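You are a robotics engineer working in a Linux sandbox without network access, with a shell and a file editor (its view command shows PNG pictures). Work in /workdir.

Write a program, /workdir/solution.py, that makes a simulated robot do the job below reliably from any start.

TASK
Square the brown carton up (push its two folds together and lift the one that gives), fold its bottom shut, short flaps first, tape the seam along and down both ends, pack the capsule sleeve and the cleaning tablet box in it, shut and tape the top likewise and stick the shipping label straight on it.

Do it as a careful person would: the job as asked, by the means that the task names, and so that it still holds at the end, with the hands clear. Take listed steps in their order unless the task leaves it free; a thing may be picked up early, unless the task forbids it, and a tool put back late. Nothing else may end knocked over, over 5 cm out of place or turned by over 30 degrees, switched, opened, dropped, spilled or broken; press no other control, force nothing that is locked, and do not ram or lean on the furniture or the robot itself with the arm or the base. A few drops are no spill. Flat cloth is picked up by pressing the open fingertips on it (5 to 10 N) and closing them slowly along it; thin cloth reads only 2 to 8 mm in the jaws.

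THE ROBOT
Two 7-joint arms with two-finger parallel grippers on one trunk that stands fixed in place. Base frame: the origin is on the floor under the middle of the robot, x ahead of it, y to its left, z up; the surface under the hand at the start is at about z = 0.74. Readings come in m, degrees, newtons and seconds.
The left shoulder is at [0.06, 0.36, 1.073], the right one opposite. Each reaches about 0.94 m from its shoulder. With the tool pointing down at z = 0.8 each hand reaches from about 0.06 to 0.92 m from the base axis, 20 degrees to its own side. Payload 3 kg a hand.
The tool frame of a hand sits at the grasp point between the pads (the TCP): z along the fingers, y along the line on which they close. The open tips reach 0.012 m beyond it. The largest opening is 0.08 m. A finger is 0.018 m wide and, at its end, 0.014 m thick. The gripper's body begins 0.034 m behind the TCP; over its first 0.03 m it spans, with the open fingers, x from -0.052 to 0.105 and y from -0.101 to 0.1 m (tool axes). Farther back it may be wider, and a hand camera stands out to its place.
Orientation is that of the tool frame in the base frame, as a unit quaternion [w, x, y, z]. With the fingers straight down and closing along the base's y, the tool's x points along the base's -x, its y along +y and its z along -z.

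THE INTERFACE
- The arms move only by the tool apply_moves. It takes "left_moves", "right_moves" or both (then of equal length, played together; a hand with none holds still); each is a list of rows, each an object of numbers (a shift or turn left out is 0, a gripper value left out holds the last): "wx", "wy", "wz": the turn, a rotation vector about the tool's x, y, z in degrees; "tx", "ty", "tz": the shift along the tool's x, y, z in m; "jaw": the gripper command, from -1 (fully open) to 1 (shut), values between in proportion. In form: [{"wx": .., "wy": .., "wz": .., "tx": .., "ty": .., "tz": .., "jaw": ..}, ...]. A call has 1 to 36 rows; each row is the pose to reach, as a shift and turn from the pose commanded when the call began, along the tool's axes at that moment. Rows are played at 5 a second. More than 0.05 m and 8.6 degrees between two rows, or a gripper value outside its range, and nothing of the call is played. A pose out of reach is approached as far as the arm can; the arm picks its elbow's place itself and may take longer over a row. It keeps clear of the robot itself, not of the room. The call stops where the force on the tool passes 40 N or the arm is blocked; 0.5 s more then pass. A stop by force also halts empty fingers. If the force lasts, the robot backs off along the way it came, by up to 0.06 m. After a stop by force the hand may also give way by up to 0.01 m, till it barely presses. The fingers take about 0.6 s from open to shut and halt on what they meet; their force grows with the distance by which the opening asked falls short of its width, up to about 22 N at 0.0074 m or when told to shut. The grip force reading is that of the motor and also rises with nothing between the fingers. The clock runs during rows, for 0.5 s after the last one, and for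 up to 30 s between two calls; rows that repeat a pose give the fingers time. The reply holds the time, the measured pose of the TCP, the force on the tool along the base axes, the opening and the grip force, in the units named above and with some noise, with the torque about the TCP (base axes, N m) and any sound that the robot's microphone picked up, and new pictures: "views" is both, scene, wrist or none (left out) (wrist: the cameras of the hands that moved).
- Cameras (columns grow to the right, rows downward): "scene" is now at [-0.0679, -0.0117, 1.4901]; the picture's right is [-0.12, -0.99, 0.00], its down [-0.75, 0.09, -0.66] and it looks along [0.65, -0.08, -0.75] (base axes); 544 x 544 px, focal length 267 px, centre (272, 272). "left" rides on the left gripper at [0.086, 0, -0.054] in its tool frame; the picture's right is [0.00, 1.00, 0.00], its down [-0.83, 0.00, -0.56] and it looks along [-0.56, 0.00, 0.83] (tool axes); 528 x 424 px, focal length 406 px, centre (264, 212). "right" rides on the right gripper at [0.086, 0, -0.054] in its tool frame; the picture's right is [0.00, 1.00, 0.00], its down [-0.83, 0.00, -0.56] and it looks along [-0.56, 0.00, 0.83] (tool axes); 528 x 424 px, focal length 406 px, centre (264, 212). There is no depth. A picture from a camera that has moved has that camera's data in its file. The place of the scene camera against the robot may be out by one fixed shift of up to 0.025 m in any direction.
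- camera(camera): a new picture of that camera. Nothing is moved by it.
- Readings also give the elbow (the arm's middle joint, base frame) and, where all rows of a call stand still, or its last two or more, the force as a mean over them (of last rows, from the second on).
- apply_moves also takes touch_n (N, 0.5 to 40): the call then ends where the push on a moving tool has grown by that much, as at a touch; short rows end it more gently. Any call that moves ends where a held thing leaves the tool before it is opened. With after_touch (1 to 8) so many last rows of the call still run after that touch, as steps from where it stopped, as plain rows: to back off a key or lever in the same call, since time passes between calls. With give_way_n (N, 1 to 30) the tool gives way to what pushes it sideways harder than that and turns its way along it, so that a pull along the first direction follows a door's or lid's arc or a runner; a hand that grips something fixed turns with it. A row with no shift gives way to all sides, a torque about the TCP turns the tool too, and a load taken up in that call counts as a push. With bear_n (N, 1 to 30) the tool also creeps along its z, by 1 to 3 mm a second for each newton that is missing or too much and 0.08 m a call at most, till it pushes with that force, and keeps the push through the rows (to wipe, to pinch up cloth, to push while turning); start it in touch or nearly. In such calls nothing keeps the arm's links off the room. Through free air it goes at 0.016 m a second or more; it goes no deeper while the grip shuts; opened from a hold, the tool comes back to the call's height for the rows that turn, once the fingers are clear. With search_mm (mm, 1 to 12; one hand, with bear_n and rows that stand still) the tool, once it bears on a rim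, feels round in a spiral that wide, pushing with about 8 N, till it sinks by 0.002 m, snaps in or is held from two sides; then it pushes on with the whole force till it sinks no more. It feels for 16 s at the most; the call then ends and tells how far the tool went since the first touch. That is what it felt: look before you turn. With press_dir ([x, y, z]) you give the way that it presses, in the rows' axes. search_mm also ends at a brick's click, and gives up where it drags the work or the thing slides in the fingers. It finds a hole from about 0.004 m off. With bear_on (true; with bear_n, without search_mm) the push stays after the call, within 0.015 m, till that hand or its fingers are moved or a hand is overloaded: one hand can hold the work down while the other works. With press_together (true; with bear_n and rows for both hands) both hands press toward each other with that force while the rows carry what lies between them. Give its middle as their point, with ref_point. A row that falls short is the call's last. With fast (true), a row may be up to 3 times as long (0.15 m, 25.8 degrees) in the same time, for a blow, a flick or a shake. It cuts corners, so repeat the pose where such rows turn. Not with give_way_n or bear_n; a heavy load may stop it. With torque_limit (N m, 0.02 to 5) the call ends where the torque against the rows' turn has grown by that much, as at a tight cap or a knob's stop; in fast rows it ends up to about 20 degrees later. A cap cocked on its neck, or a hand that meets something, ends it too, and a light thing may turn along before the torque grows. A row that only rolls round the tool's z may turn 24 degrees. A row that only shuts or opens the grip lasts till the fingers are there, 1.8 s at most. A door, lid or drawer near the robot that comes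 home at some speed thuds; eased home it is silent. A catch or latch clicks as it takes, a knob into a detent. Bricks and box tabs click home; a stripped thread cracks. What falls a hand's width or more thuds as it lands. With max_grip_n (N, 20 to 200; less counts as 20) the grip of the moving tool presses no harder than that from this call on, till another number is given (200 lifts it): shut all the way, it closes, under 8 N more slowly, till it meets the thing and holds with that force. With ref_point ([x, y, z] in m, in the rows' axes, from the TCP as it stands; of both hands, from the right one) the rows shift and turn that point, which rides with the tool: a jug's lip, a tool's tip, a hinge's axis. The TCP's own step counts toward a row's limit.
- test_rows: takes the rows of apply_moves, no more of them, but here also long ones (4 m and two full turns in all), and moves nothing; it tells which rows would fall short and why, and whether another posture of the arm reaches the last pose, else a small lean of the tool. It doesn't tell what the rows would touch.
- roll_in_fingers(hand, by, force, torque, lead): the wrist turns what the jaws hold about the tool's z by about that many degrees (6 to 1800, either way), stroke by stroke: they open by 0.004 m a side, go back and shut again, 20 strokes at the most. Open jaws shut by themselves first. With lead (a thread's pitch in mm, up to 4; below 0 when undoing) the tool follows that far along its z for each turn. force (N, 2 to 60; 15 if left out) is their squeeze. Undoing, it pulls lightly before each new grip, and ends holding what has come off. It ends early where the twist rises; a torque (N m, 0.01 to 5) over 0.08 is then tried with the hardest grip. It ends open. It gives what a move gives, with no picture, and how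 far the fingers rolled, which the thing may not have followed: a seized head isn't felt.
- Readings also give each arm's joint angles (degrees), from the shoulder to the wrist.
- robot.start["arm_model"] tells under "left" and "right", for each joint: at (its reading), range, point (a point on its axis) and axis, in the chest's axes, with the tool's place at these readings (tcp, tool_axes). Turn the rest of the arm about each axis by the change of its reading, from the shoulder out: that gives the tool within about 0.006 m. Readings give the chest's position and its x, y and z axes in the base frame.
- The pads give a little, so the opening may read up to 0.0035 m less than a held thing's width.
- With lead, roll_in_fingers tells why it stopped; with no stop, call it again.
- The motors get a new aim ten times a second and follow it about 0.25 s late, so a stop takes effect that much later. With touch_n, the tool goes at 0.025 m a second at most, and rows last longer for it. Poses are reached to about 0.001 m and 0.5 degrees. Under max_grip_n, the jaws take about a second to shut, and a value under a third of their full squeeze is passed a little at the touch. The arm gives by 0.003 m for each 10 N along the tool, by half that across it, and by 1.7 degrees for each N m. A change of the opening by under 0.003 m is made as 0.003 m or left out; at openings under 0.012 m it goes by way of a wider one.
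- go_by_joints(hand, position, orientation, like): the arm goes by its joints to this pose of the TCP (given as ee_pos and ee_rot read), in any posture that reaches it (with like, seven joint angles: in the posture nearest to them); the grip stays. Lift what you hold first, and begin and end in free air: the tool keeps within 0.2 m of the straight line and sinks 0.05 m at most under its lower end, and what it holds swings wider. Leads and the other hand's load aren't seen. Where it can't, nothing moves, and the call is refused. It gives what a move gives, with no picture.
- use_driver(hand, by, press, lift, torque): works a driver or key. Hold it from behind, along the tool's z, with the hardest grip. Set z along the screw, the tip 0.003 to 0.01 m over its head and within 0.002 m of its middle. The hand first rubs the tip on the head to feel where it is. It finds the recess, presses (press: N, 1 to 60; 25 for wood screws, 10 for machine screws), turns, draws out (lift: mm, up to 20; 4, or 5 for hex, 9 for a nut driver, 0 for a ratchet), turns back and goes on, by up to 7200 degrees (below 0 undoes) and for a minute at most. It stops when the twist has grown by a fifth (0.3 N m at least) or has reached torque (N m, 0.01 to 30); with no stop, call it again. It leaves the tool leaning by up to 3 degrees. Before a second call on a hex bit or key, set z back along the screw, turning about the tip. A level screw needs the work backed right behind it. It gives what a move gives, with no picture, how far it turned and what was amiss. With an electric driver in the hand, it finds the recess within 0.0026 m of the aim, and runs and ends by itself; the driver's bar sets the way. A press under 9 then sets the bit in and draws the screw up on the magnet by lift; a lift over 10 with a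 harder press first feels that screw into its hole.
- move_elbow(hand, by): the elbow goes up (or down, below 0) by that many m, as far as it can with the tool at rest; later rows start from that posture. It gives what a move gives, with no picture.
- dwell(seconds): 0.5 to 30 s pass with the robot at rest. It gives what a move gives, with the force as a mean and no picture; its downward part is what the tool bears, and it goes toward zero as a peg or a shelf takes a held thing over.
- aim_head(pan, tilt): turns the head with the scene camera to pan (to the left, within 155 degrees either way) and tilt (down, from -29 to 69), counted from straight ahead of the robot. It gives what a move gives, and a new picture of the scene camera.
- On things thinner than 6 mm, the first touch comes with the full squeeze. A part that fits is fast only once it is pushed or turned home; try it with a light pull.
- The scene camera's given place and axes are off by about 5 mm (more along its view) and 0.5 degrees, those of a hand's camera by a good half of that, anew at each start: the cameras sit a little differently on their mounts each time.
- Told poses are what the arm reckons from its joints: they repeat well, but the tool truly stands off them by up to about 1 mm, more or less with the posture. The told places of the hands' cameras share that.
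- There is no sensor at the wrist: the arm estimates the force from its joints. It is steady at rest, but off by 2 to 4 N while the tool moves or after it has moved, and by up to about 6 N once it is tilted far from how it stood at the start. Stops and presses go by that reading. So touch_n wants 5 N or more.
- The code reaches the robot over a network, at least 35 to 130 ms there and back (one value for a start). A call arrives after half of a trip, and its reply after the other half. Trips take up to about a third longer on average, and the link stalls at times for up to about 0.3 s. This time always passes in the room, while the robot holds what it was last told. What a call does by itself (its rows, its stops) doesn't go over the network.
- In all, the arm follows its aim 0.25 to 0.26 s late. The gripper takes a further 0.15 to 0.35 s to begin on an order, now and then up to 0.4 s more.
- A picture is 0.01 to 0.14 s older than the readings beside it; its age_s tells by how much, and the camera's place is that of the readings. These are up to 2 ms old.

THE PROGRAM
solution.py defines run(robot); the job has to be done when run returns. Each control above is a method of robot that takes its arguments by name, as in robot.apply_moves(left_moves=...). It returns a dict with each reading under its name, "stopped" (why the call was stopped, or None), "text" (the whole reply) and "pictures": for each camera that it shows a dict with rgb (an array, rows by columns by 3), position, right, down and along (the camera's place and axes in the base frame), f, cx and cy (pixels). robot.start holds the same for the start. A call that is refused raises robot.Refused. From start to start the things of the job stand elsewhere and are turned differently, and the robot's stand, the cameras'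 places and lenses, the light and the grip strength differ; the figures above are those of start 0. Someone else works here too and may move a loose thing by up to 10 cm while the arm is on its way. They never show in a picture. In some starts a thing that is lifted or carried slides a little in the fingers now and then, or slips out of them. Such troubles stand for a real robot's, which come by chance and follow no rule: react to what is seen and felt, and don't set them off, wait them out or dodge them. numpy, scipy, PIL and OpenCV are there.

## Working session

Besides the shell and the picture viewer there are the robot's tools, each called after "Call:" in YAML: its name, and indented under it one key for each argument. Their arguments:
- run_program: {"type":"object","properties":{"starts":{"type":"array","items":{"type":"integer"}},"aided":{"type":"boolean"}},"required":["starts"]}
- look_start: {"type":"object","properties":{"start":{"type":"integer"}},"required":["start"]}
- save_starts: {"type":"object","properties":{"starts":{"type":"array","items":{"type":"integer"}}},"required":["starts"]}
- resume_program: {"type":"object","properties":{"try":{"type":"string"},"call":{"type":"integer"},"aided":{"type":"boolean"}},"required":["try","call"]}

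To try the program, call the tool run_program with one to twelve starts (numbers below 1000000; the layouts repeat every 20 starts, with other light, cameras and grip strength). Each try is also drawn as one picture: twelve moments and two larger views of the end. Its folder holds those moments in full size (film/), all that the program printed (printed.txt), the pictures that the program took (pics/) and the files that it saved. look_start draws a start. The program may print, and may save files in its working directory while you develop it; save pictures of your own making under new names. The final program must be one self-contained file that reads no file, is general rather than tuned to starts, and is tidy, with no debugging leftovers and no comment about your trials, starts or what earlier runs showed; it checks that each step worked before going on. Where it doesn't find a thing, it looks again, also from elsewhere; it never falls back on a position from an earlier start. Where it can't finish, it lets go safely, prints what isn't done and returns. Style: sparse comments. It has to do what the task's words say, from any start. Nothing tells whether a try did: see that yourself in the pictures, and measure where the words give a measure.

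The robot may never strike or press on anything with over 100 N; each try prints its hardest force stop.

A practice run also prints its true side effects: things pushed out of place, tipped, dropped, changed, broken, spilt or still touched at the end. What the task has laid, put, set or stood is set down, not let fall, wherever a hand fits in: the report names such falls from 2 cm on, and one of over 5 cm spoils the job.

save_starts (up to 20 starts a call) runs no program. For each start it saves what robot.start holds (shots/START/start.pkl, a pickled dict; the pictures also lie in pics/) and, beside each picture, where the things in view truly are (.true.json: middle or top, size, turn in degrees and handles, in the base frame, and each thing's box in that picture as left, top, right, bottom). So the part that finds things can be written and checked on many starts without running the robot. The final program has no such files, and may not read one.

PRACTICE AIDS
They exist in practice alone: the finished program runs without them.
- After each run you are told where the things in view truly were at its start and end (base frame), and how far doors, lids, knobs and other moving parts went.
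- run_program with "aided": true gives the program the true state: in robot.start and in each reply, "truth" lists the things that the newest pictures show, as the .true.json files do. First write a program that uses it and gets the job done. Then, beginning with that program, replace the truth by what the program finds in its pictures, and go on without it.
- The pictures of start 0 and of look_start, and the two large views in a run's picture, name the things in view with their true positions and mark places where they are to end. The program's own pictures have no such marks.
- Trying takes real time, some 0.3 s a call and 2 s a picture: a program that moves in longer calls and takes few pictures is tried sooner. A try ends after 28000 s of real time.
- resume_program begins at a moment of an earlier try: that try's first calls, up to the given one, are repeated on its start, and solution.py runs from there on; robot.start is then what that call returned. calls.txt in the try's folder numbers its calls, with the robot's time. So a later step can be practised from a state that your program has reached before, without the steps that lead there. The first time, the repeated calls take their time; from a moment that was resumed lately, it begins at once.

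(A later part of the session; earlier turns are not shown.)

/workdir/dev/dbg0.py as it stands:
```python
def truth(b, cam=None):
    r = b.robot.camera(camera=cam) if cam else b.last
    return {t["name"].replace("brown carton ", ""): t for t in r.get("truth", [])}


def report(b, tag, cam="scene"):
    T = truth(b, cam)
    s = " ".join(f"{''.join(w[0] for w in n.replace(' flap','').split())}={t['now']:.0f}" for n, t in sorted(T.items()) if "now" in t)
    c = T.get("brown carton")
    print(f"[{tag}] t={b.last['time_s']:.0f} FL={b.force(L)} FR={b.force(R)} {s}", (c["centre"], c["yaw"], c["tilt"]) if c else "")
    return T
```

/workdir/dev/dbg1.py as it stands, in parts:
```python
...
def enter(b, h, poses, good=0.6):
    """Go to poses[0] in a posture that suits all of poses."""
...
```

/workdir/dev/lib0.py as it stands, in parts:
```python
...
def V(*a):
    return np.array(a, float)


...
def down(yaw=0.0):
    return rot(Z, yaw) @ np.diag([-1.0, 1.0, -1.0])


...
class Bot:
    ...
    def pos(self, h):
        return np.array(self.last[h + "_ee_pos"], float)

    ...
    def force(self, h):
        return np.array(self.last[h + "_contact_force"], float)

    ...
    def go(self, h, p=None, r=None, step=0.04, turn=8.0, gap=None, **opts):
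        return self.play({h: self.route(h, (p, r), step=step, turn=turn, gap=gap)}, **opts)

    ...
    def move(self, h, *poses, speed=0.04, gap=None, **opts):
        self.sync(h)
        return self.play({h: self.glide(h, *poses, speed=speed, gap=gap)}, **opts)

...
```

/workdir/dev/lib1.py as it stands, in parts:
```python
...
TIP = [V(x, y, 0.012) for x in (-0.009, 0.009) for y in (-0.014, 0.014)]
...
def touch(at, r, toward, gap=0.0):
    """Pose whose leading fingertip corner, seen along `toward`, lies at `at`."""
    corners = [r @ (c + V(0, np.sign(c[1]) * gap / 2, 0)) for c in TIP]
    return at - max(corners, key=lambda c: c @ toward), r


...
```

View /workdir/pics/a.png

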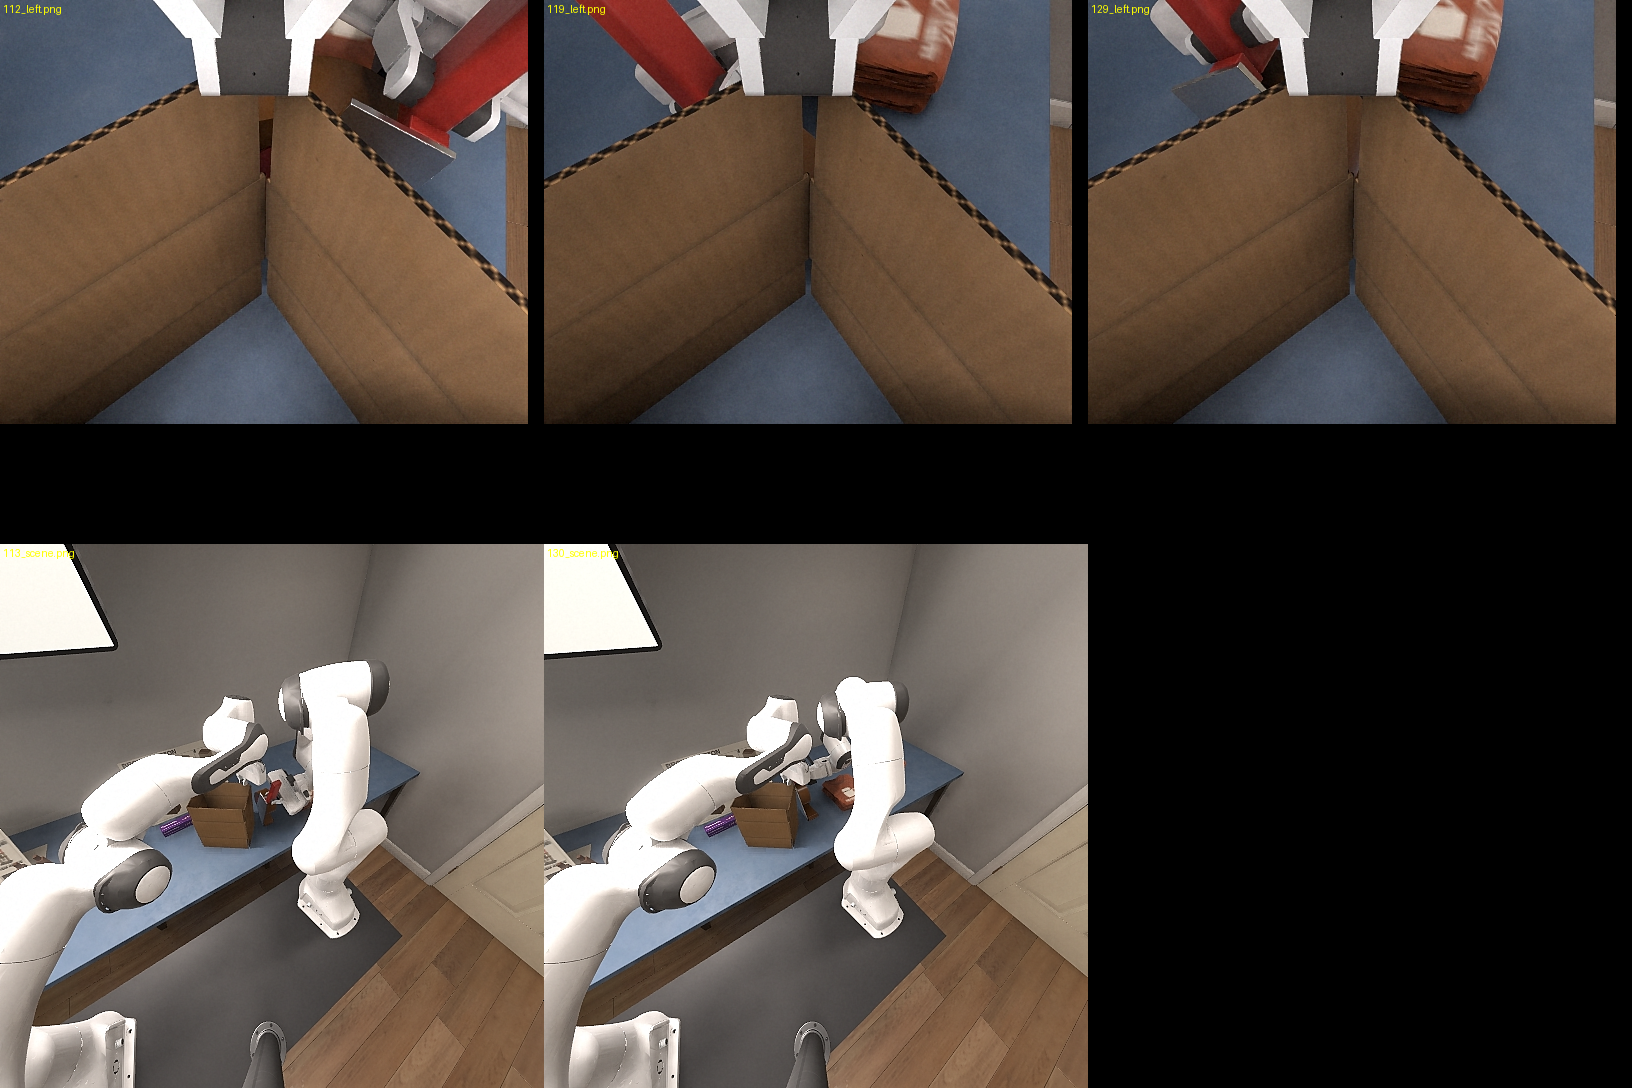

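```bash
cd /workdir; ls; ls dev runs; cat mk.sh
```

```text
__pycache__
dev
mk.sh
pics
runs
shots
solution.py
start0
dev:
arm.py
crop.py
dbg0.py
dbg1.py
e1.py
kin.py
kin2.py
lib0.py
lib1.py
lib2.py
map.py
mont.py
off.py
sq_test.py
t1.py
tools.py

runs:
002_start0
003_start9
004_start10
005_start14
006_start14
007_start14
008_start14
009_start14
010_start14
011_start14
012_start14
013_start14
014_start14
015_start14
016_start14
017_start14
018_start14
019_start14
020_start14
021_start14
022_start14
023_start14
024_start14
025_start14
026_start14
027_start14
028_start14
029_start14
030_start14
031_start14
#!/bin/bash
cd /workdir/dev && cat "$@" > ../solution.py && python3 -m py_compile ../solution.py && echo ok
```

```bash
cd /workdir/dev; cat lib0.py arm.py dbg0.py dbg1.py lib1.py lib2.py sq_test.py
```

```text
import numpy as np
import cv2
from scipy.spatial.transform import Rotation as Rot, Slerp

np.set_printoptions(precision=4, suppress=True, linewidth=160)
X, Y, Z = np.eye(3)
L, R = "left", "right"


def V(*a):
    return np.array(a, float)


def unit(v):
    v = np.asarray(v, float)
    return v / np.linalg.norm(v)


def rot(axis, deg):
    return Rot.from_rotvec(unit(axis) * np.radians(deg)).as_matrix()


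def frame(z, x=None, y=None):
    z = unit(z)
    if x is not None:
        x = unit(x - z * np.dot(x, z))
        y = np.cross(z, x)
    else:
        y = unit(y - z * np.dot(y, z))
        x = np.cross(y, z)
    return np.column_stack([x, y, z])


def down(yaw=0.0):
    return rot(Z, yaw) @ np.diag([-1.0, 1.0, -1.0])


def angle_between(a, b):
    return np.degrees(Rot.from_matrix(a.T @ b).magnitude())


def to_quat(m):
    x, y, z, w = Rot.from_matrix(m).as_quat()
    return [float(w), float(x), float(y), float(z)]


def from_quat(q):
    return Rot.from_quat([q[1], q[2], q[3], q[0]]).as_matrix()


def jaw_for(gap):
    return float(np.clip(1 - gap / 0.04, -1, 1))


class Bot:
    def __init__(self, robot):
        self.robot = robot
        self.cmd = {}
        self.take(robot.start)
        for h in (L, R):
            self.cmd[h] = (self.pos(h), self.rot(h))

    def take(self, reply):
        self.last = reply
        return reply

    def pos(self, h):
        return np.array(self.last[h + "_ee_pos"], float)

    def rot(self, h):
        return from_quat(self.last[h + "_ee_rot"])

    def force(self, h):
        return np.array(self.last[h + "_contact_force"], float)

    def gap(self, h):
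        return float(self.last[h + "_finger_gap"])

    def joints(self, h):
        return np.array(self.last[h + "_joint angles"], float)

    def rows(self, h, poses):
        p0, r0 = self.cmd[h]
        out = []
        for p, r, jaw in poses:
            t = r0.T @ (p - p0)
            w = np.degrees(Rot.from_matrix(r0.T @ r).as_rotvec())
            row = dict(zip(("tx", "ty", "tz", "wx", "wy", "wz"), map(float, (*t, *w))))
            if jaw is not None:
                row["jaw"] = jaw
            out.append(row)
        return out

    def play(self, paths, **opts):
        n = max(len(v) for v in paths.values())
        paths = {h: list(v) + [v[-1]] * (n - len(v)) for h, v in paths.items()}
        for i in range(0, n, 36):
            args = {h + "_moves": self.rows(h, v[i:i + 36]) for h, v in paths.items()}
            reply = self.take(self.robot.apply_moves(**args, **opts))
            for h, v in paths.items():
                p, r, _ = v[i:i + 36][-1]
                self.cmd[h] = (p, r)
                if reply["stopped"] or np.linalg.norm(self.pos(h) - p) > 0.012 or angle_between(self.rot(h), r) > 5:
                    self.cmd[h] = (self.pos(h), self.rot(h))
            if reply["stopped"]:
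                print("STOP", reply["stopped"][:90])
                break
        return reply

    def line(self, a, b, step=0.04, turn=8.0, jaw=None, n=1):
        n = max(n, int(np.ceil(np.linalg.norm(b[0] - a[0]) / step)), int(np.ceil(angle_between(a[1], b[1]) / turn)))
        s = Slerp([0, 1], Rot.from_matrix([a[1], b[1]]))
        return [(a[0] + (b[0] - a[0]) * k / n, s(k / n).as_matrix(), jaw) for k in range(1, n + 1)]

    def route(self, h, *poses, step=0.04, turn=8.0, gap=None):
        at, out = self.cmd[h], []
        for p, r in poses:
            to = (np.array(at[0] if p is None else p, float), at[1] if r is None else r)
            out += self.line(at, to, step, turn, None if gap is None else jaw_for(gap))
            at = to
        return out

    def go(self, h, p=None, r=None, step=0.04, turn=8.0, gap=None, **opts):
        return self.play({h: self.route(h, (p, r), step=step, turn=turn, gap=gap)}, **opts)

    def sync(self, *hands):
        for h in hands:
            self.cmd[h] = (self.pos(h), self.rot(h))

    def glide(self, h, *poses, speed=0.04, gap=None):
        path = self.route(h, *poses, step=speed, gap=gap)
        a, (p, r, jaw) = (path[-2] if len(path) > 1 else self.cmd[h]), path[-1]
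        s = Slerp([0, 1], Rot.from_matrix([a[1], r]))
        return path[:-1] + [(a[0] + (p - a[0]) * k, s(k).as_matrix(), jaw) for k in (0.6, 0.9, 1.0)]

    def move(self, h, *poses, speed=0.04, gap=None, **opts):
        self.sync(h)
        return self.play({h: self.glide(h, *poses, speed=speed, gap=gap)}, **opts)

    def move2(self, left, right, speed=0.04, gaps=(None, None), **opts):
        self.sync(L, R)
        return self.play({L: self.glide(L, *left, speed=speed, gap=gaps[0]), R: self.glide(R, *right, speed=speed, gap=gaps[1])}, **opts)

    def picture(self, cam):
        return self.robot.camera(camera=cam)["pictures"][cam]


CAM_AT = V(0.086, 0, -0.054)
CAM_AXES = np.column_stack([V(0, 1, 0), V(-0.8264, 0, -0.5631), V(-0.5631, 0, 0.8264)])


def view_pose(eye, target, up):
    along = unit(np.asarray(target) - eye)
    c = frame(along, y=-np.asarray(up, float))
    r = c @ CAM_AXES.T
    return eye - r @ CAM_AT, r


def by_joints(b, h, p, r, like):
    b.take(b.robot.go_by_joints(hand=h, position=[float(v) for v in p], orientation=to_quat(r), like=[float(v) for v in like]))
    b.cmd[h] = (np.array(p, float), r)
    if b.last["stopped"]:
        print("STOP", b.last["stopped"][:90])
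        b.sync(h)


def turn_matrix(axis, angle):
    x, y, z = axis
    k = np.array([[0, -z, y], [z, 0, -x], [-y, x, 0]])
    return np.eye(3) + np.sin(angle) * k + (1 - np.cos(angle)) * k @ k


class Arm:
    """Kinematics, to choose postures that keep the elbow up and the joints off their limits."""

    def __init__(self, model, chest):
        self.q0 = np.radians(model["at"])
        self.low, self.high = np.radians(model["range"]).T
        self.points = np.array(model["point"]) + chest
        self.axes = np.array([unit(a) for a in model["axis"]])
        self.tcp = np.array(model["tcp"]) + chest
        self.tool = Rot.from_matrix(np.array(model["tool_axes"]).T).as_matrix()

    def forward(self, q):
        r, t, points, axes = np.eye(3), np.zeros(3), [], []
        for point, axis, angle in zip(self.points, self.axes, q - self.q0):
            points.append(r @ point + t)
            axes.append(r @ axis)
            m = turn_matrix(axes[-1], angle)
            r, t = m @ r, m @ (t - points[-1]) + points[-1]
        p, points, axes = r @ self.tcp + t, np.array(points), np.array(axes)
        return p, r @ self.tool, points, np.vstack([np.cross(axes, p - points).T, 0.3 * axes.T])

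    def solve(self, p, r, q, rounds):
        for _ in range(rounds):
            at, tool, points, jac = self.forward(q)
            miss = np.r_[p - at, 0.3 * Rot.from_matrix(r @ tool.T).as_rotvec()]
            if np.linalg.norm(miss) < 2e-4:
                break
            dq = jac.T @ np.linalg.solve(jac @ jac.T + 1e-4 * np.eye(6), miss)
            q = np.clip(q + dq * min(1, 0.4 / abs(dq).max()), self.low, self.high)
        return q, np.linalg.norm(miss), points, jac

    def rate(self, poses, q):
        worst = 1.5
        for p, r in poses:
            q, miss, points, jac = self.solve(p, r, q, 12)
            margin = np.degrees(np.minimum(q - self.low, self.high - q)).min()
            worst = min(worst, margin / 25, np.linalg.svd(jac, compute_uv=False)[-1] / 0.08,
                        (points[3][2] - 1.1) / 0.15, 1.6 - 300 * miss)
        return worst, q

    def posture(self, poses, tries=24):
        rng = np.random.default_rng(0)
        rated = []
        for _ in range(tries):
            q = np.radians([30, 10, 0, 130, 0, 60, -45] + rng.normal(size=7) * [40, 20, 40, 15, 70, 25, 70])
            q, miss, _, _ = self.solve(*poses[0], np.clip(q, self.low, self.high), 40)
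            if miss < 1e-3:
                rated.append((self.rate(poses, q)[0] - 0.1 * abs(q[2]), list(np.degrees(q))))
        return max(rated) if rated else (-9, None)

def truth(b, cam=None):
    r = b.robot.camera(camera=cam) if cam else b.last
    return {t["name"].replace("brown carton ", ""): t for t in r.get("truth", [])}


def report(b, tag, cam="scene"):
    T = truth(b, cam)
    s = " ".join(f"{''.join(w[0] for w in n.replace(' flap','').split())}={t['now']:.0f}" for n, t in sorted(T.items()) if "now" in t)
    c = T.get("brown carton")
    print(f"[{tag}] t={b.last['time_s']:.0f} FL={b.force(L)} FR={b.force(R)} {s}", (c["centre"], c["yaw"], c["tilt"]) if c else "")
    return T


MODEL = {'left': {'at': [29.04, -2.77, 5.62, 129.9, 0.35, 52.86, 34.46], 'range': [[-164.0, 164.0], [-99.0, 99.0], [-164.0, 164.0], [6.0, 174.0], [-164.0, 164.0], [-33.0, 179.0], [-209.0, 119.0]], 'point': [[0.06, 0.36, 0.0], [0.06, 0.36, 0.0], [0.0467, 0.3674, 0.3156], [0.1144, 0.3205, 0.3196], [0.4076, 0.1188, 0.1535], [0.4076, 0.1188, 0.1535], [0.4802, 0.069, 0.0464]], 'axis': [[0.0, 0.0, -1.0], [0.4854, 0.8743, 0.0], [0.0422, -0.0234, -0.9988], [0.5686, 0.8226, 0.0047], [-0.6573, 0.4509, 0.6039], [0.5656, 0.8247, -0.0002], [0.0002, 0.0, 1.0]], 'tcp': [0.4802, 0.069, -0.0536], 'tool_axes': [[-1.0, -0.0004, 0.0002], [-0.0004, 1.0, 0.0], [-0.0002, 0.0, -1.0]]}, 'right': {'at': [2.33, 3.05, -0.31, 125.91, -0.02, 51.08, 2.12], 'range': [[-164.0, 164.0], [-99.0, 99.0], [-164.0, 164.0], [6.0, 174.0], [-164.0, 164.0], [-33.0, 179.0], [-209.0, 119.0]], 'point': [[0.06, -0.36, 0.0], [0.06, -0.36, 0.0], [0.0768, -0.3593, 0.3156], [0.1592, -0.3564, 0.3112], [0.5094, -0.3441, 0.1339], [0.5094, -0.3441, 0.1339], [0.5973, -0.3411, 0.0268]], 'axis': [[0.0, 0.0, 1.0], [-0.0407, 0.9992, 0.0], [0.0532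, 0.0022, 0.9986], [-0.0352, 0.9994, -0.0003], [0.7771, 0.0272, -0.6288], [-0.0354, 0.9994, -0.0006], [-0.0006, -0.0006, -1.0]], 'tcp': [0.5972, -0.3411, -0.0732], 'tool_axes': [[-1.0, 0.0016, 0.0006], [0.0016, 1.0, -0.0006], [-0.0006, -0.0006, -1.0]]}}
ARM = {h: Arm(MODEL[h], V(0, 0, 1.073)) for h in (L, R)}


def dense(poses, step=0.06, turn=15):
    out = [poses[0]]
    for a, c in zip(poses, poses[1:]):
        out += [q[:2] for q in Bot.line(None, a, c, step, turn)]
    return out


def enter(b, h, poses, good=0.6):
    """Go to poses[0] in a posture that suits all of poses."""
    b.sync(h)
    arm = ARM[h]
    now, _ = arm.rate(dense([b.cmd[h]] + list(poses)), np.radians(b.joints(h)))
    best, like = (0, None) if now >= 0.9 else arm.posture(dense(list(poses)))
    if now >= min(0.9, best - 0.15):
        print("enter", h, "rows %.2f" % now)
        b.move(h, poses[0])
    else:
        print("enter", h, "joints %.2f > %.2f" % (best, now), np.round(like))
        by_joints(b, h, *poses[0], like)


def carton_truth(b, T=None):
    """centre, H axis (to the top), pitch"""
    T = T or truth(b)
    for side in ("left", "right", "back", "front"):
        if f"{side} top flap" in T and f"{side} bottom flap" in T:
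            a, c = np.array(T[f"{side} top flap"]["pivot"]), np.array(T[f"{side} bottom flap"]["pivot"])
            ax = unit(a - c)
            return side, ((a + c) / 2).round(3), ax.round(2), round(float(np.degrees(np.arctan2(-ax[2], ax[0]))))
    return None


def gun_truth(b, T=None):
    """handle and centre in the tool frame, as sag (deg) and shift (mm) from the nominal grip"""
    t = (T or truth(b)).get("red tape gun")
    if not t:
        return None
    g = b.rot(R) @ down(0).T
    h, c = (g.T @ (np.array(v) - b.pos(R)) for v in (t["handles"][0], t["centre"]))
    d = c - h
    return "sag %.1f yaw %.1f handle %s" % (np.degrees(np.arctan2(-d[2], d[0])), np.degrees(np.arctan2(d[1], d[0])) - 10.3, (h * 1000).round())

TABLE = 0.74
SIDE = {L: 1, R: -1}
TIP = [V(x, y, 0.012) for x in (-0.009, 0.009) for y in (-0.014, 0.014)]


def ramp(x, a, b):
    return float(np.clip((x - a) / (b - a), 0, 1))


def ease(k):
    return k * k * (3 - 2 * k)


def touch(at, r, toward, gap=0.0):
    """Pose whose leading fingertip corner, seen along `toward`, lies at `at`."""
    corners = [r @ (c + V(0, np.sign(c[1]) * gap / 2, 0)) for c in TIP]
    return at - max(corners, key=lambda c: c @ toward), r


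def clamp_pose(h, at, turn, half):
    s = SIDE[h]
    r = turn @ rot(X, s * 28) @ frame(-s * Y, x=Z) @ rot(X, -10 * s)
    return touch(at + turn @ (s * half * Y), r, turn @ (-s * Y))


def both(b, f, ks, **opts):
    return b.play({h: [(*f(h, k), None) for k in ks] for h in (L, R)}, **opts)


def flip(b, c0, c1, off, rho0, rho1, yaw0=0, yaw1=0, squeeze=0.002):
    def pose(h, k, lift=0, half=0.1035 - squeeze, up=0):
        yaw = rot(Z, yaw0 + (yaw1 - yaw0) * k)
        c = c0 + (c1 - c0) * k
        c = c + Z * lift * (TABLE + 0.155 - c[2])
        d = (rho1 - rho0) * k
        return clamp_pose(h, c + yaw @ rot(Y, d) @ off + up * Z, yaw @ rot(Y, rho0 + d), half)
    for h in (L, R):
        enter(b, h, [pose(h, 0, half=0.15, up=0.16), pose(h, 0, half=0.12), pose(h, 0, 1), pose(h, 0.5, 1), pose(h, 1, 1), pose(h, 1)])
    b.move2([pose(L, 0, half=0.122)], [pose(R, 0, half=0.122)], gaps=(0, 0))
    print("pre", b.force(L), b.force(R), b.joints(L), b.joints(R))
    both(b, lambda h, x: pose(h, 0, half=x), [0.116, 0.111, 0.107, 0.105, 0.1035, 0.1035 - squeeze, 0.1035 - squeeze])
    print("squeezed", b.force(L), b.force(R))
    both(b, lambda h, k: pose(h, 0, ease(k)), np.linspace(0, 1, 7)[1:])
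    both(b, lambda h, k: pose(h, ease(k), 1), np.linspace(0, 1, 25)[1:])
    print("turned", b.force(L), b.force(R), b.joints(L), b.joints(R), carton_truth(b))
    both(b, lambda h, k: pose(h, 1, 1 - ease(k)), np.linspace(0, 1, 9)[1:])
    print("down", b.force(L), b.force(R), carton_truth(b))
    both(b, lambda h, x: pose(h, 1, half=x), [0.104, 0.107, 0.115, 0.125])
    both(b, lambda h, u: pose(h, 1, half=0.125 + u / 3, up=u), [0.03, 0.06, 0.09, 0.12])
    report(b, "flipped")
    print(carton_truth(b))

GRIP = V(0.05, 0, 0)
ROLLER = V(0.235, -0.033, 0)


def gun_hand(at, t, phi):
    a = np.radians(phi)
    x, y = np.cos(a) * t + np.sin(a) * Z, np.sin(a) * t - np.cos(a) * Z
    g = np.column_stack([x, y, np.cross(x, y)])
    return at + g @ (GRIP - ROLLER), g @ down(0)


def pick_gun(b, at, yaw):
    p, r = at + rot(Z, yaw) @ GRIP, down(yaw)
    enter(b, R, [(p + 0.2 * Z, r), (p, r)])
    b.move(R, (p + 0.05 * Z, r), gap=0.05)
    b.move(R, (p, r), speed=0.02)
    b.go(R, gap=0)
    b.play({R: [(p, r, 1.0)] * 4})
    print("grip", b.gap(R), b.last["right_finger_force"], b.force(R))
    b.move(R, (p + 0.03 * Z, r), (p + 0.22 * Z, r), speed=0.025)
    b.take(b.robot.dwell(seconds=1))
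    print("lifted", b.gap(R), b.force(R), b.last["right_ft_torque"])

def ramp(x, a, b):
    return float(np.clip((x - a) / (b - a), 0, 1))


def run(robot):
    b = Bot(robot)
    zt = 0.74
    G = 0.046
    HOOK = V(0, -G / 2, 0.012)
    def state():
        T = truth(b)
        w = T.get("back wall") or {}
        return f'{180 - w.get("now", 0):.1f} {w.get("pivot")} {b.pos(R) + b.rot(R) @ HOOK} {b.force(R)} {b.force(L)} {(T.get("front bottom flap") or {}).get("pivot")}'
    def left(y, tilt, up=0):
        r = rot(X, -tilt) @ down(-90)
        return V(0.445, y, zt + up + 0.001 + 0.018 * np.sin(np.radians(tilt))) - r @ V(-0.009, 0, 0.012), r
    def right(p, tilt):
        r = rot(X, tilt) @ down(0)
        return p - r @ HOOK, r
    pl, rl = left(0.06, 7)
    pr, rr = right(V(0.445, -0.298, zt + 0.008), 10)
    b.move2([(pl + 0.02 * Z, rl)], [(pr + 0.02 * Z, rr)], gaps=(0, G))
    b.move2([(pl, rl)], [(pr, rr)], speed=0.006)
    b.go(L, *left(0.05, 7), step=0.004)
    for k in range(12):
        b.go(R, b.cmd[R][0] + V(0, 0.003 if k else 0.012, 0))
        if b.force(R)[1] < -20:
            break
    print(state(), b.gap(R))
    c0 = b.cmd[R][0] + rr @ HOOK
    squeeze = c0[1] + 0.29
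    def arc(a, press=0.003):
        s = np.radians(a)
        shift = -0.06 * ramp(a, 30, 75)
        p = c0 + V(0, 0.14 * (1 - np.cos(s)) + shift, 0.14 * (np.sin(s) - 0.035))
        tilt = 10 - 5 * ramp(a, 55, 85) - 5 * ramp(a, 100, 120)
        p += V(0, -squeeze + 0.002, 0) * ramp(a, 5, 30)
        p += V(0, 0, (0.004 - G * np.sin(np.radians(tilt)) - press) * ramp(a, 70, 95))
        guard = max(0, 0.01 - 0.08 / np.tan(np.radians(min(a, 105)))) + 0.1 * ramp(a, 105, 130)
        return left(0.05 + shift + guard, 7 + 26 * ramp(a, 30, 70), 0.003 * ramp(a, 15, 30) + 0.12 * ramp(a, 105, 135)), right(p, tilt)
    last = 2
    for a in (20, 45, 70, 82, 92, 105, 120, 140, 156):
        ps = [arc(k) for k in np.linspace(last, a, 6)[1:]]
        rep = b.play({L: [(*q[0], None) for q in ps], R: [(*q[1], None) for q in ps]})
        last = a
        print(a, state())
        if a in (70,):
            report(b, "pic")
        if rep["stopped"]:
            return
    for a in (140, 120, 105):
        ps = [arc(k, -0.001) for k in np.linspace(last, a, 5)[1:]]
        b.play({R: [(*q[1], None) for q in ps]})
        last = a
        print(a, state())
    b.go(R, b.cmd[R][0] + V(0, -0.02, 0.02), step=0.005)
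    report(b, "released")
```

```bash
cd /workdir; ls pics | head -80; cat dev/e1.py; tail -15 runs/027_start14/calls.txt; ls runs/027_start14 runs/027_start14/pics; cat dev/off.py dev/tools.py
```

```text
a.png
b.png
m0.png
m1.png
map.png

def run(robot):
    b = Bot(robot)
    t = -X
    at = V(0.44, -0.38, 0.75)
    b.move(L, (b.pos(L) + V(0, 0, 0.12), None))
    b.move(L, view_pose(V(0.62, -0.25, 1.10), V(0.5, -0.38, 0.74), (0, 0, -1)))
    b.picture(L)
    b.take(robot.aim_head(pan=-33, tilt=48))
    f0 = b.force(R) - V(0, 0, 7)
    for phi in (-100, -90, -80, -70, -60):
        b.go(R, *gun_hand(at, t, phi), turn=3)
        print(phi, b.force(R) - f0, b.last["right_ft_torque"], b.gap(R), gun_truth(b), b.last["stopped"])
    b.picture(L)
    for k in range(8):
        at = at + V(0, 0, 0.006)
        b.go(R, *gun_hand(at, t, -60), step=0.003)
        print(k, b.force(R) - f0, b.last["right_ft_torque"], b.gap(R), gun_truth(b), b.last["stopped"], [l for l in b.last["text"].split("\n") if "sound" in l or "hear" in l])
    b.picture(L)
    b.picture("scene")
41 124.9 s apply_moves
42 126.4 s apply_moves
43 126.5 s camera
44 130.3 s go_by_joints
45 135.1 s apply_moves
46 136.5 s apply_moves
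47 136.7 s camera
48 138.1 s apply_moves
49 144.7 s apply_moves
50 175.3 s dwell
51 205.9 s dwell
52 236.6 s dwell
53 240.8 s apply_moves
54 242.6 s apply_moves
55 245.8 s go_by_joints
runs/027_start14:
calls.txt
film
film.png
pics
printed.txt
solution.py

runs/027_start14/pics:
060_scene.json
060_scene.png
065_scene.json
065_scene.png
import numpy as np, time
for f in ('lib0.py','arm.py','dbg1.py','lib1.py'): exec(open('/workdir/dev/'+f).read())
def box(x,y,z): return [V(a,b,-c) for a in x for b in y for c in z]
HAND=np.array(box((-.022,.022),(-.103,.103),(.034,.11))+box((.08,.108),(-.013,.013),(.05,.082))+box((-.03,-.052),(-.016,.016),(.043,.08))+[V(.044*np.cos(a),.044*np.sin(a),-z) for a in np.arange(8)*np.pi/4 for z in (.11,.22)])
CORN=[V(x,y,0.012) for x in (-0.009,0.009) for y in (-0.014,0.014)]
def hp(h,c,rho,gam,up,skew):
    s=SIDE[h]
    r=rot(Y,rho)@rot(X,s*gam)@frame(-s*Y,x=Z*up)@rot(X,skew*s)
    return c+s*0.1035*Y-max((r@k for k in CORN),key=lambda k:-s*k[1]),r
import json, numpy as np, cv2
from PIL import Image, ImageDraw
def load(png):
    d=json.load(open(png[:-4]+'.json'))
    p={k:(np.array(v,float) if isinstance(v,list) else v) for k,v in d.items()}
    p['rgb']=np.array(Image.open(png).convert('RGB'))
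    return p
def project(p,P):
    d=np.asarray(P)-p['position']
    z=d@p['along']
    return np.stack([p['cx']+p['f']*(d@p['right'])/z,p['cy']+p['f']*(d@p['down'])/z],-1)
def ray(p,u,v):
    return p['along']+p['right']*(u-p['cx'])/p['f']+p['down']*(v-p['cy'])/p['f']
def onz(p,u,v,z):
    r=ray(p,u,v); return p['position']+r*(z-p['position'][2])/r[2]
def rectify(p,o,ex,ey,xr,yr,res,grid=0.01,lab=2):
    xs=np.arange(xr[0],xr[1],res); ys=np.arange(yr[1],yr[0],-res)
    P=np.asarray(o)+xs[None,:,None]*np.asarray(ex)+ys[:,None,None]*np.asarray(ey)
    uv=(project(p,P)-0.5).astype(np.float32)
    im=Image.fromarray(cv2.remap(p['rgb'],uv[...,0],uv[...,1],cv2.INTER_CUBIC))
    d=ImageDraw.Draw(im,'RGBA')
    if grid:
        for k in range(int(np.ceil(xr[0]/grid)),int(xr[1]/grid)+1):
            u=(k*grid-xr[0])/res; d.line([(u,0),(u,im.height)],fill=(255,255,0,110 if k%5==0 else 45))
            if k%lab==0: d.text((u+1,0),f'{k*grid*1000:.0f}',fill=(255,255,0))
        for k in range(int(np.ceil(yr[0]/grid)),int(yr[1]/grid)+1):
            v=(yr[1]-k*grid)/res; d.line([(0,v),(im.width,v)],fill=(255,255,0,110 if k%5==0 else 45))
            if k%lab==0: d.text((0,v),f'{k*grid*1000:.0f}',fill=(255,255,0))
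    return im
def stack(ims,cols=1):
    W=max(i.width for i in ims);H=max(i.height for i in ims)
    m=Image.new('RGB',(W*cols,H*((len(ims)+cols-1)//cols)))
    for j,im in enumerate(ims): m.paste(im,((j%cols)*W,(j//cols)*H))
    return m
```

View /workdir/start0/pics/000_scene.png

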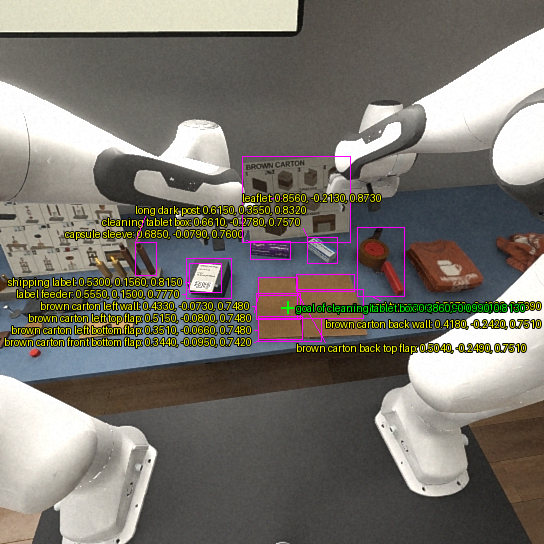

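```bash
cd /workdir/dev; cat ../runs/027_start14/printed.txt | head -20; tail -45 ../runs/027_start14/solution.py
python3 - <<'E'
import re
s=open('lib1.py').read()
old=s[s.index('def touch('):s.index('def clamp_pose')]
new='''def touch(at, r, toward, gap=0.0):
    """Pose whose leading fingertip corner, edge or face, seen along `toward`, lies at `at`."""
    corners = np.array([r @ (c + V(0, np.sign(c[1]) * gap / 2, 0)) for c in TIP])
    depth = corners @ toward
    weight = np.exp((depth - depth.max()) / 0.0007)
    lead = weight @ corners / weight.sum()
    return at - lead - toward * (depth.max() - lead @ toward), r


'''
open('lib1.py','w').write(s.replace(old,new))
E
cat > e1.py <<'E'

def flap_pose(hinge, inward, theta, r, d=0.04, off=0.0):
    a = np.radians(theta)
    n = np.sin(a) * Z - np.cos(a) * inward
    return touch(hinge + d * (np.cos(a) * Z + np.sin(a) * inward) + (0.00175 + off) * n, r, -n)


def flaps(b, T=None):
    T = T or truth(b)
    return " ".join(f"{n[0]}{n.split()[1][0]}={t['now']:.0f}" for n, t in sorted(T.items()) if "flap" in n and "now" in t)


def run(robot):
    b = Bot(robot)
    print(b.pos(L), b.pos(R))
    T = report(b, "start")
    c = V(0.459, -0.08, 0.861)
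    print({k: v.get("pivot") for k, v in T.items() if "bottom flap" in k})
    hinge = c + V(-0.072, 0, 0.051)
    r = down(0)
    p0 = flap_pose(hinge, X, 0, r, 0.045, 0.012)
    b.move(L, (b.pos(L) + V(0, 0.1, 0.05), None))
    enter(b, R, [(p0[0] + 0.08 * Z, r), p0, flap_pose(hinge, X, 90, r)])
    b.move(R, p0, gap=0)
    f0 = b.force(R)
    for th in (0, 5, 10, 15, 20, 26, 34, 45, 60, 75, 90):
        b.go(R, *flap_pose(hinge, X, th, r, 0.045), step=0.003)
        T = truth(b)
        print(th, (b.force(R) - f0).round(1), flaps(b, T), T.get("back bottom flap", {}).get("pivot"))
        if np.linalg.norm(b.force(R) - f0) > 22:
            break
    report(b, "end")
E
../mk.sh lib0.py arm.py dbg0.py dbg1.py lib1.py lib2.py e1.py
```

```text
enter left joints 1.11 > 0.84 [ 27. -10.   1. 146.  68.  42. -25.]
enter right rows 0.85
[pre] t=136 FL=[-2.1  4.   0.6] FR=[-0.2 -0.8  2.1] bb=0 bw=90 fb=0 ft=0 lb=-0 lt=-0 lw=90 rb=0 rt=0 rw=90 ([0.387, -0.081, 0.861], -90.0, 90)
116 [-0.5  3.6  5.5] [-1.3 -3.8  6.5] [113.2, 114.0, 0.1, 0.0] 91.1 [0.458 0.022 0.861]
hold [-1.1  3.3  4.7] [-0.5 -3.1  5.7] [113.6, 114.3, 0.1, 0.0] 91.1 [0.458 0.022 0.861]
hold [-0.9  3.   4.5] [-0.4 -2.8  5.3] [113.6, 114.3, 0.1, 0.0] 91.1 [0.458 0.022 0.861]
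hold [-0.9  2.8  4.4] [-0.6 -2.6  5.2] [113.6, 114.4, 0.1, 0.0] 91.1 [0.458 0.022 0.861]
back [-1.1  3.6 -2.5] [ 1.3 -2.3  0.7] [68.0, 68.4, 0.1, 0.0] 91.1 [0.458 0.022 0.861]
enter left joints 1.14 > 0.87 [-18. -46.  78. 139.  30.  40.  40.]
enter right joints 0.61 > 0.16 [ 54.  53. -58.  64.  46. 128.  95.]
Traceback (most recent call last):
  File "solution.py", line 354, in run
    enter(b, h, [(p + 0.08 * Z, r), (p, r), long(h, 90)])
    ~~~~~^^^^^^^^^^^^^^^^^^^^^^^^^^^^^^^^^^^^^^^^^^^^^^^^
  File "solution.py", line 258, in enter
    by_joints(b, h, *poses[0], like)

def run(robot):
    b = Bot(robot)
    c = V(0.459, -0.08, 0.861)
    def short(h, a, d=0.04, off=0):
        s = SIDE[h]
        along, normal = rot(X, s * a) @ Z, rot(X, s * a) @ (s * Y)
        return touch(c + V(0, s * 0.102, 0.0465) + d * along + (0.00175 + off) * normal, rot(X, -s * 45) @ down(0), -normal)
    def long(h, a, d=0.045, off=0):
        s = SIDE[h]
        along, normal = rot(Y, s * a) @ Z, rot(Y, s * a) @ (-s * X)
        r = rot(Y, -30) @ down(0) if h == L else rot(Y, 45) @ down(-90)
        return touch(c + V(-s * 0.072, 0, 0.051) + d * along + (0.00175 + off) * normal, r, -normal)
    for h in (L, R):
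        p, r = short(h, 0, off=0.03)
        enter(b, h, [(p + 0.06 * Z, r), (p, r), short(h, 90), short(h, 120)])
    b.move2([short(L, 0, off=0.015)], [short(R, 0, off=0.015)], gaps=(0, 0))
    report(b, "pre")
    def st(tag):
        T = truth(b)
        print(tag, b.force(L), b.force(R), [(T.get(n + " bottom flap") or {}).get("now") for n in ("left", "right", "front", "back")], (T.get("back wall") or {}).get("now"), carton_truth(b)[1])
    both(b, lambda h, o: short(h, 0, off=o), [0.01, 0.005, 0.002, 0])
    both(b, short, np.arange(0, 117, 4))
    st("116")
    for k in range(3):
        b.take(robot.dwell(seconds=30))
        st("hold")
    both(b, short, np.arange(116, 45, -4))
    st("back")
    b.move2([(b.pos(L) + V(0, 0.08, 0.1), None)], [(b.pos(R) + V(0, -0.08, 0.1), None)])
    for h in (L, R):
        p, r = long(h, 0, off=0.03)
        enter(b, h, [(p + 0.08 * Z, r), (p, r), long(h, 90)])
    b.move2([long(L, 0, off=0.015)], [long(R, 0, off=0.015)])
    report(b, "pre")
    both(b, lambda h, o: long(h, 0, off=o), [0.01, 0.005, 0.002, 0])
    for a in range(0, 90, 10):
        rep = both(b, long, [a + 3, a + 7, a + 10])
        st(a + 10)
        if rep["stopped"]:
            return
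    report(b, "end")
ok
```

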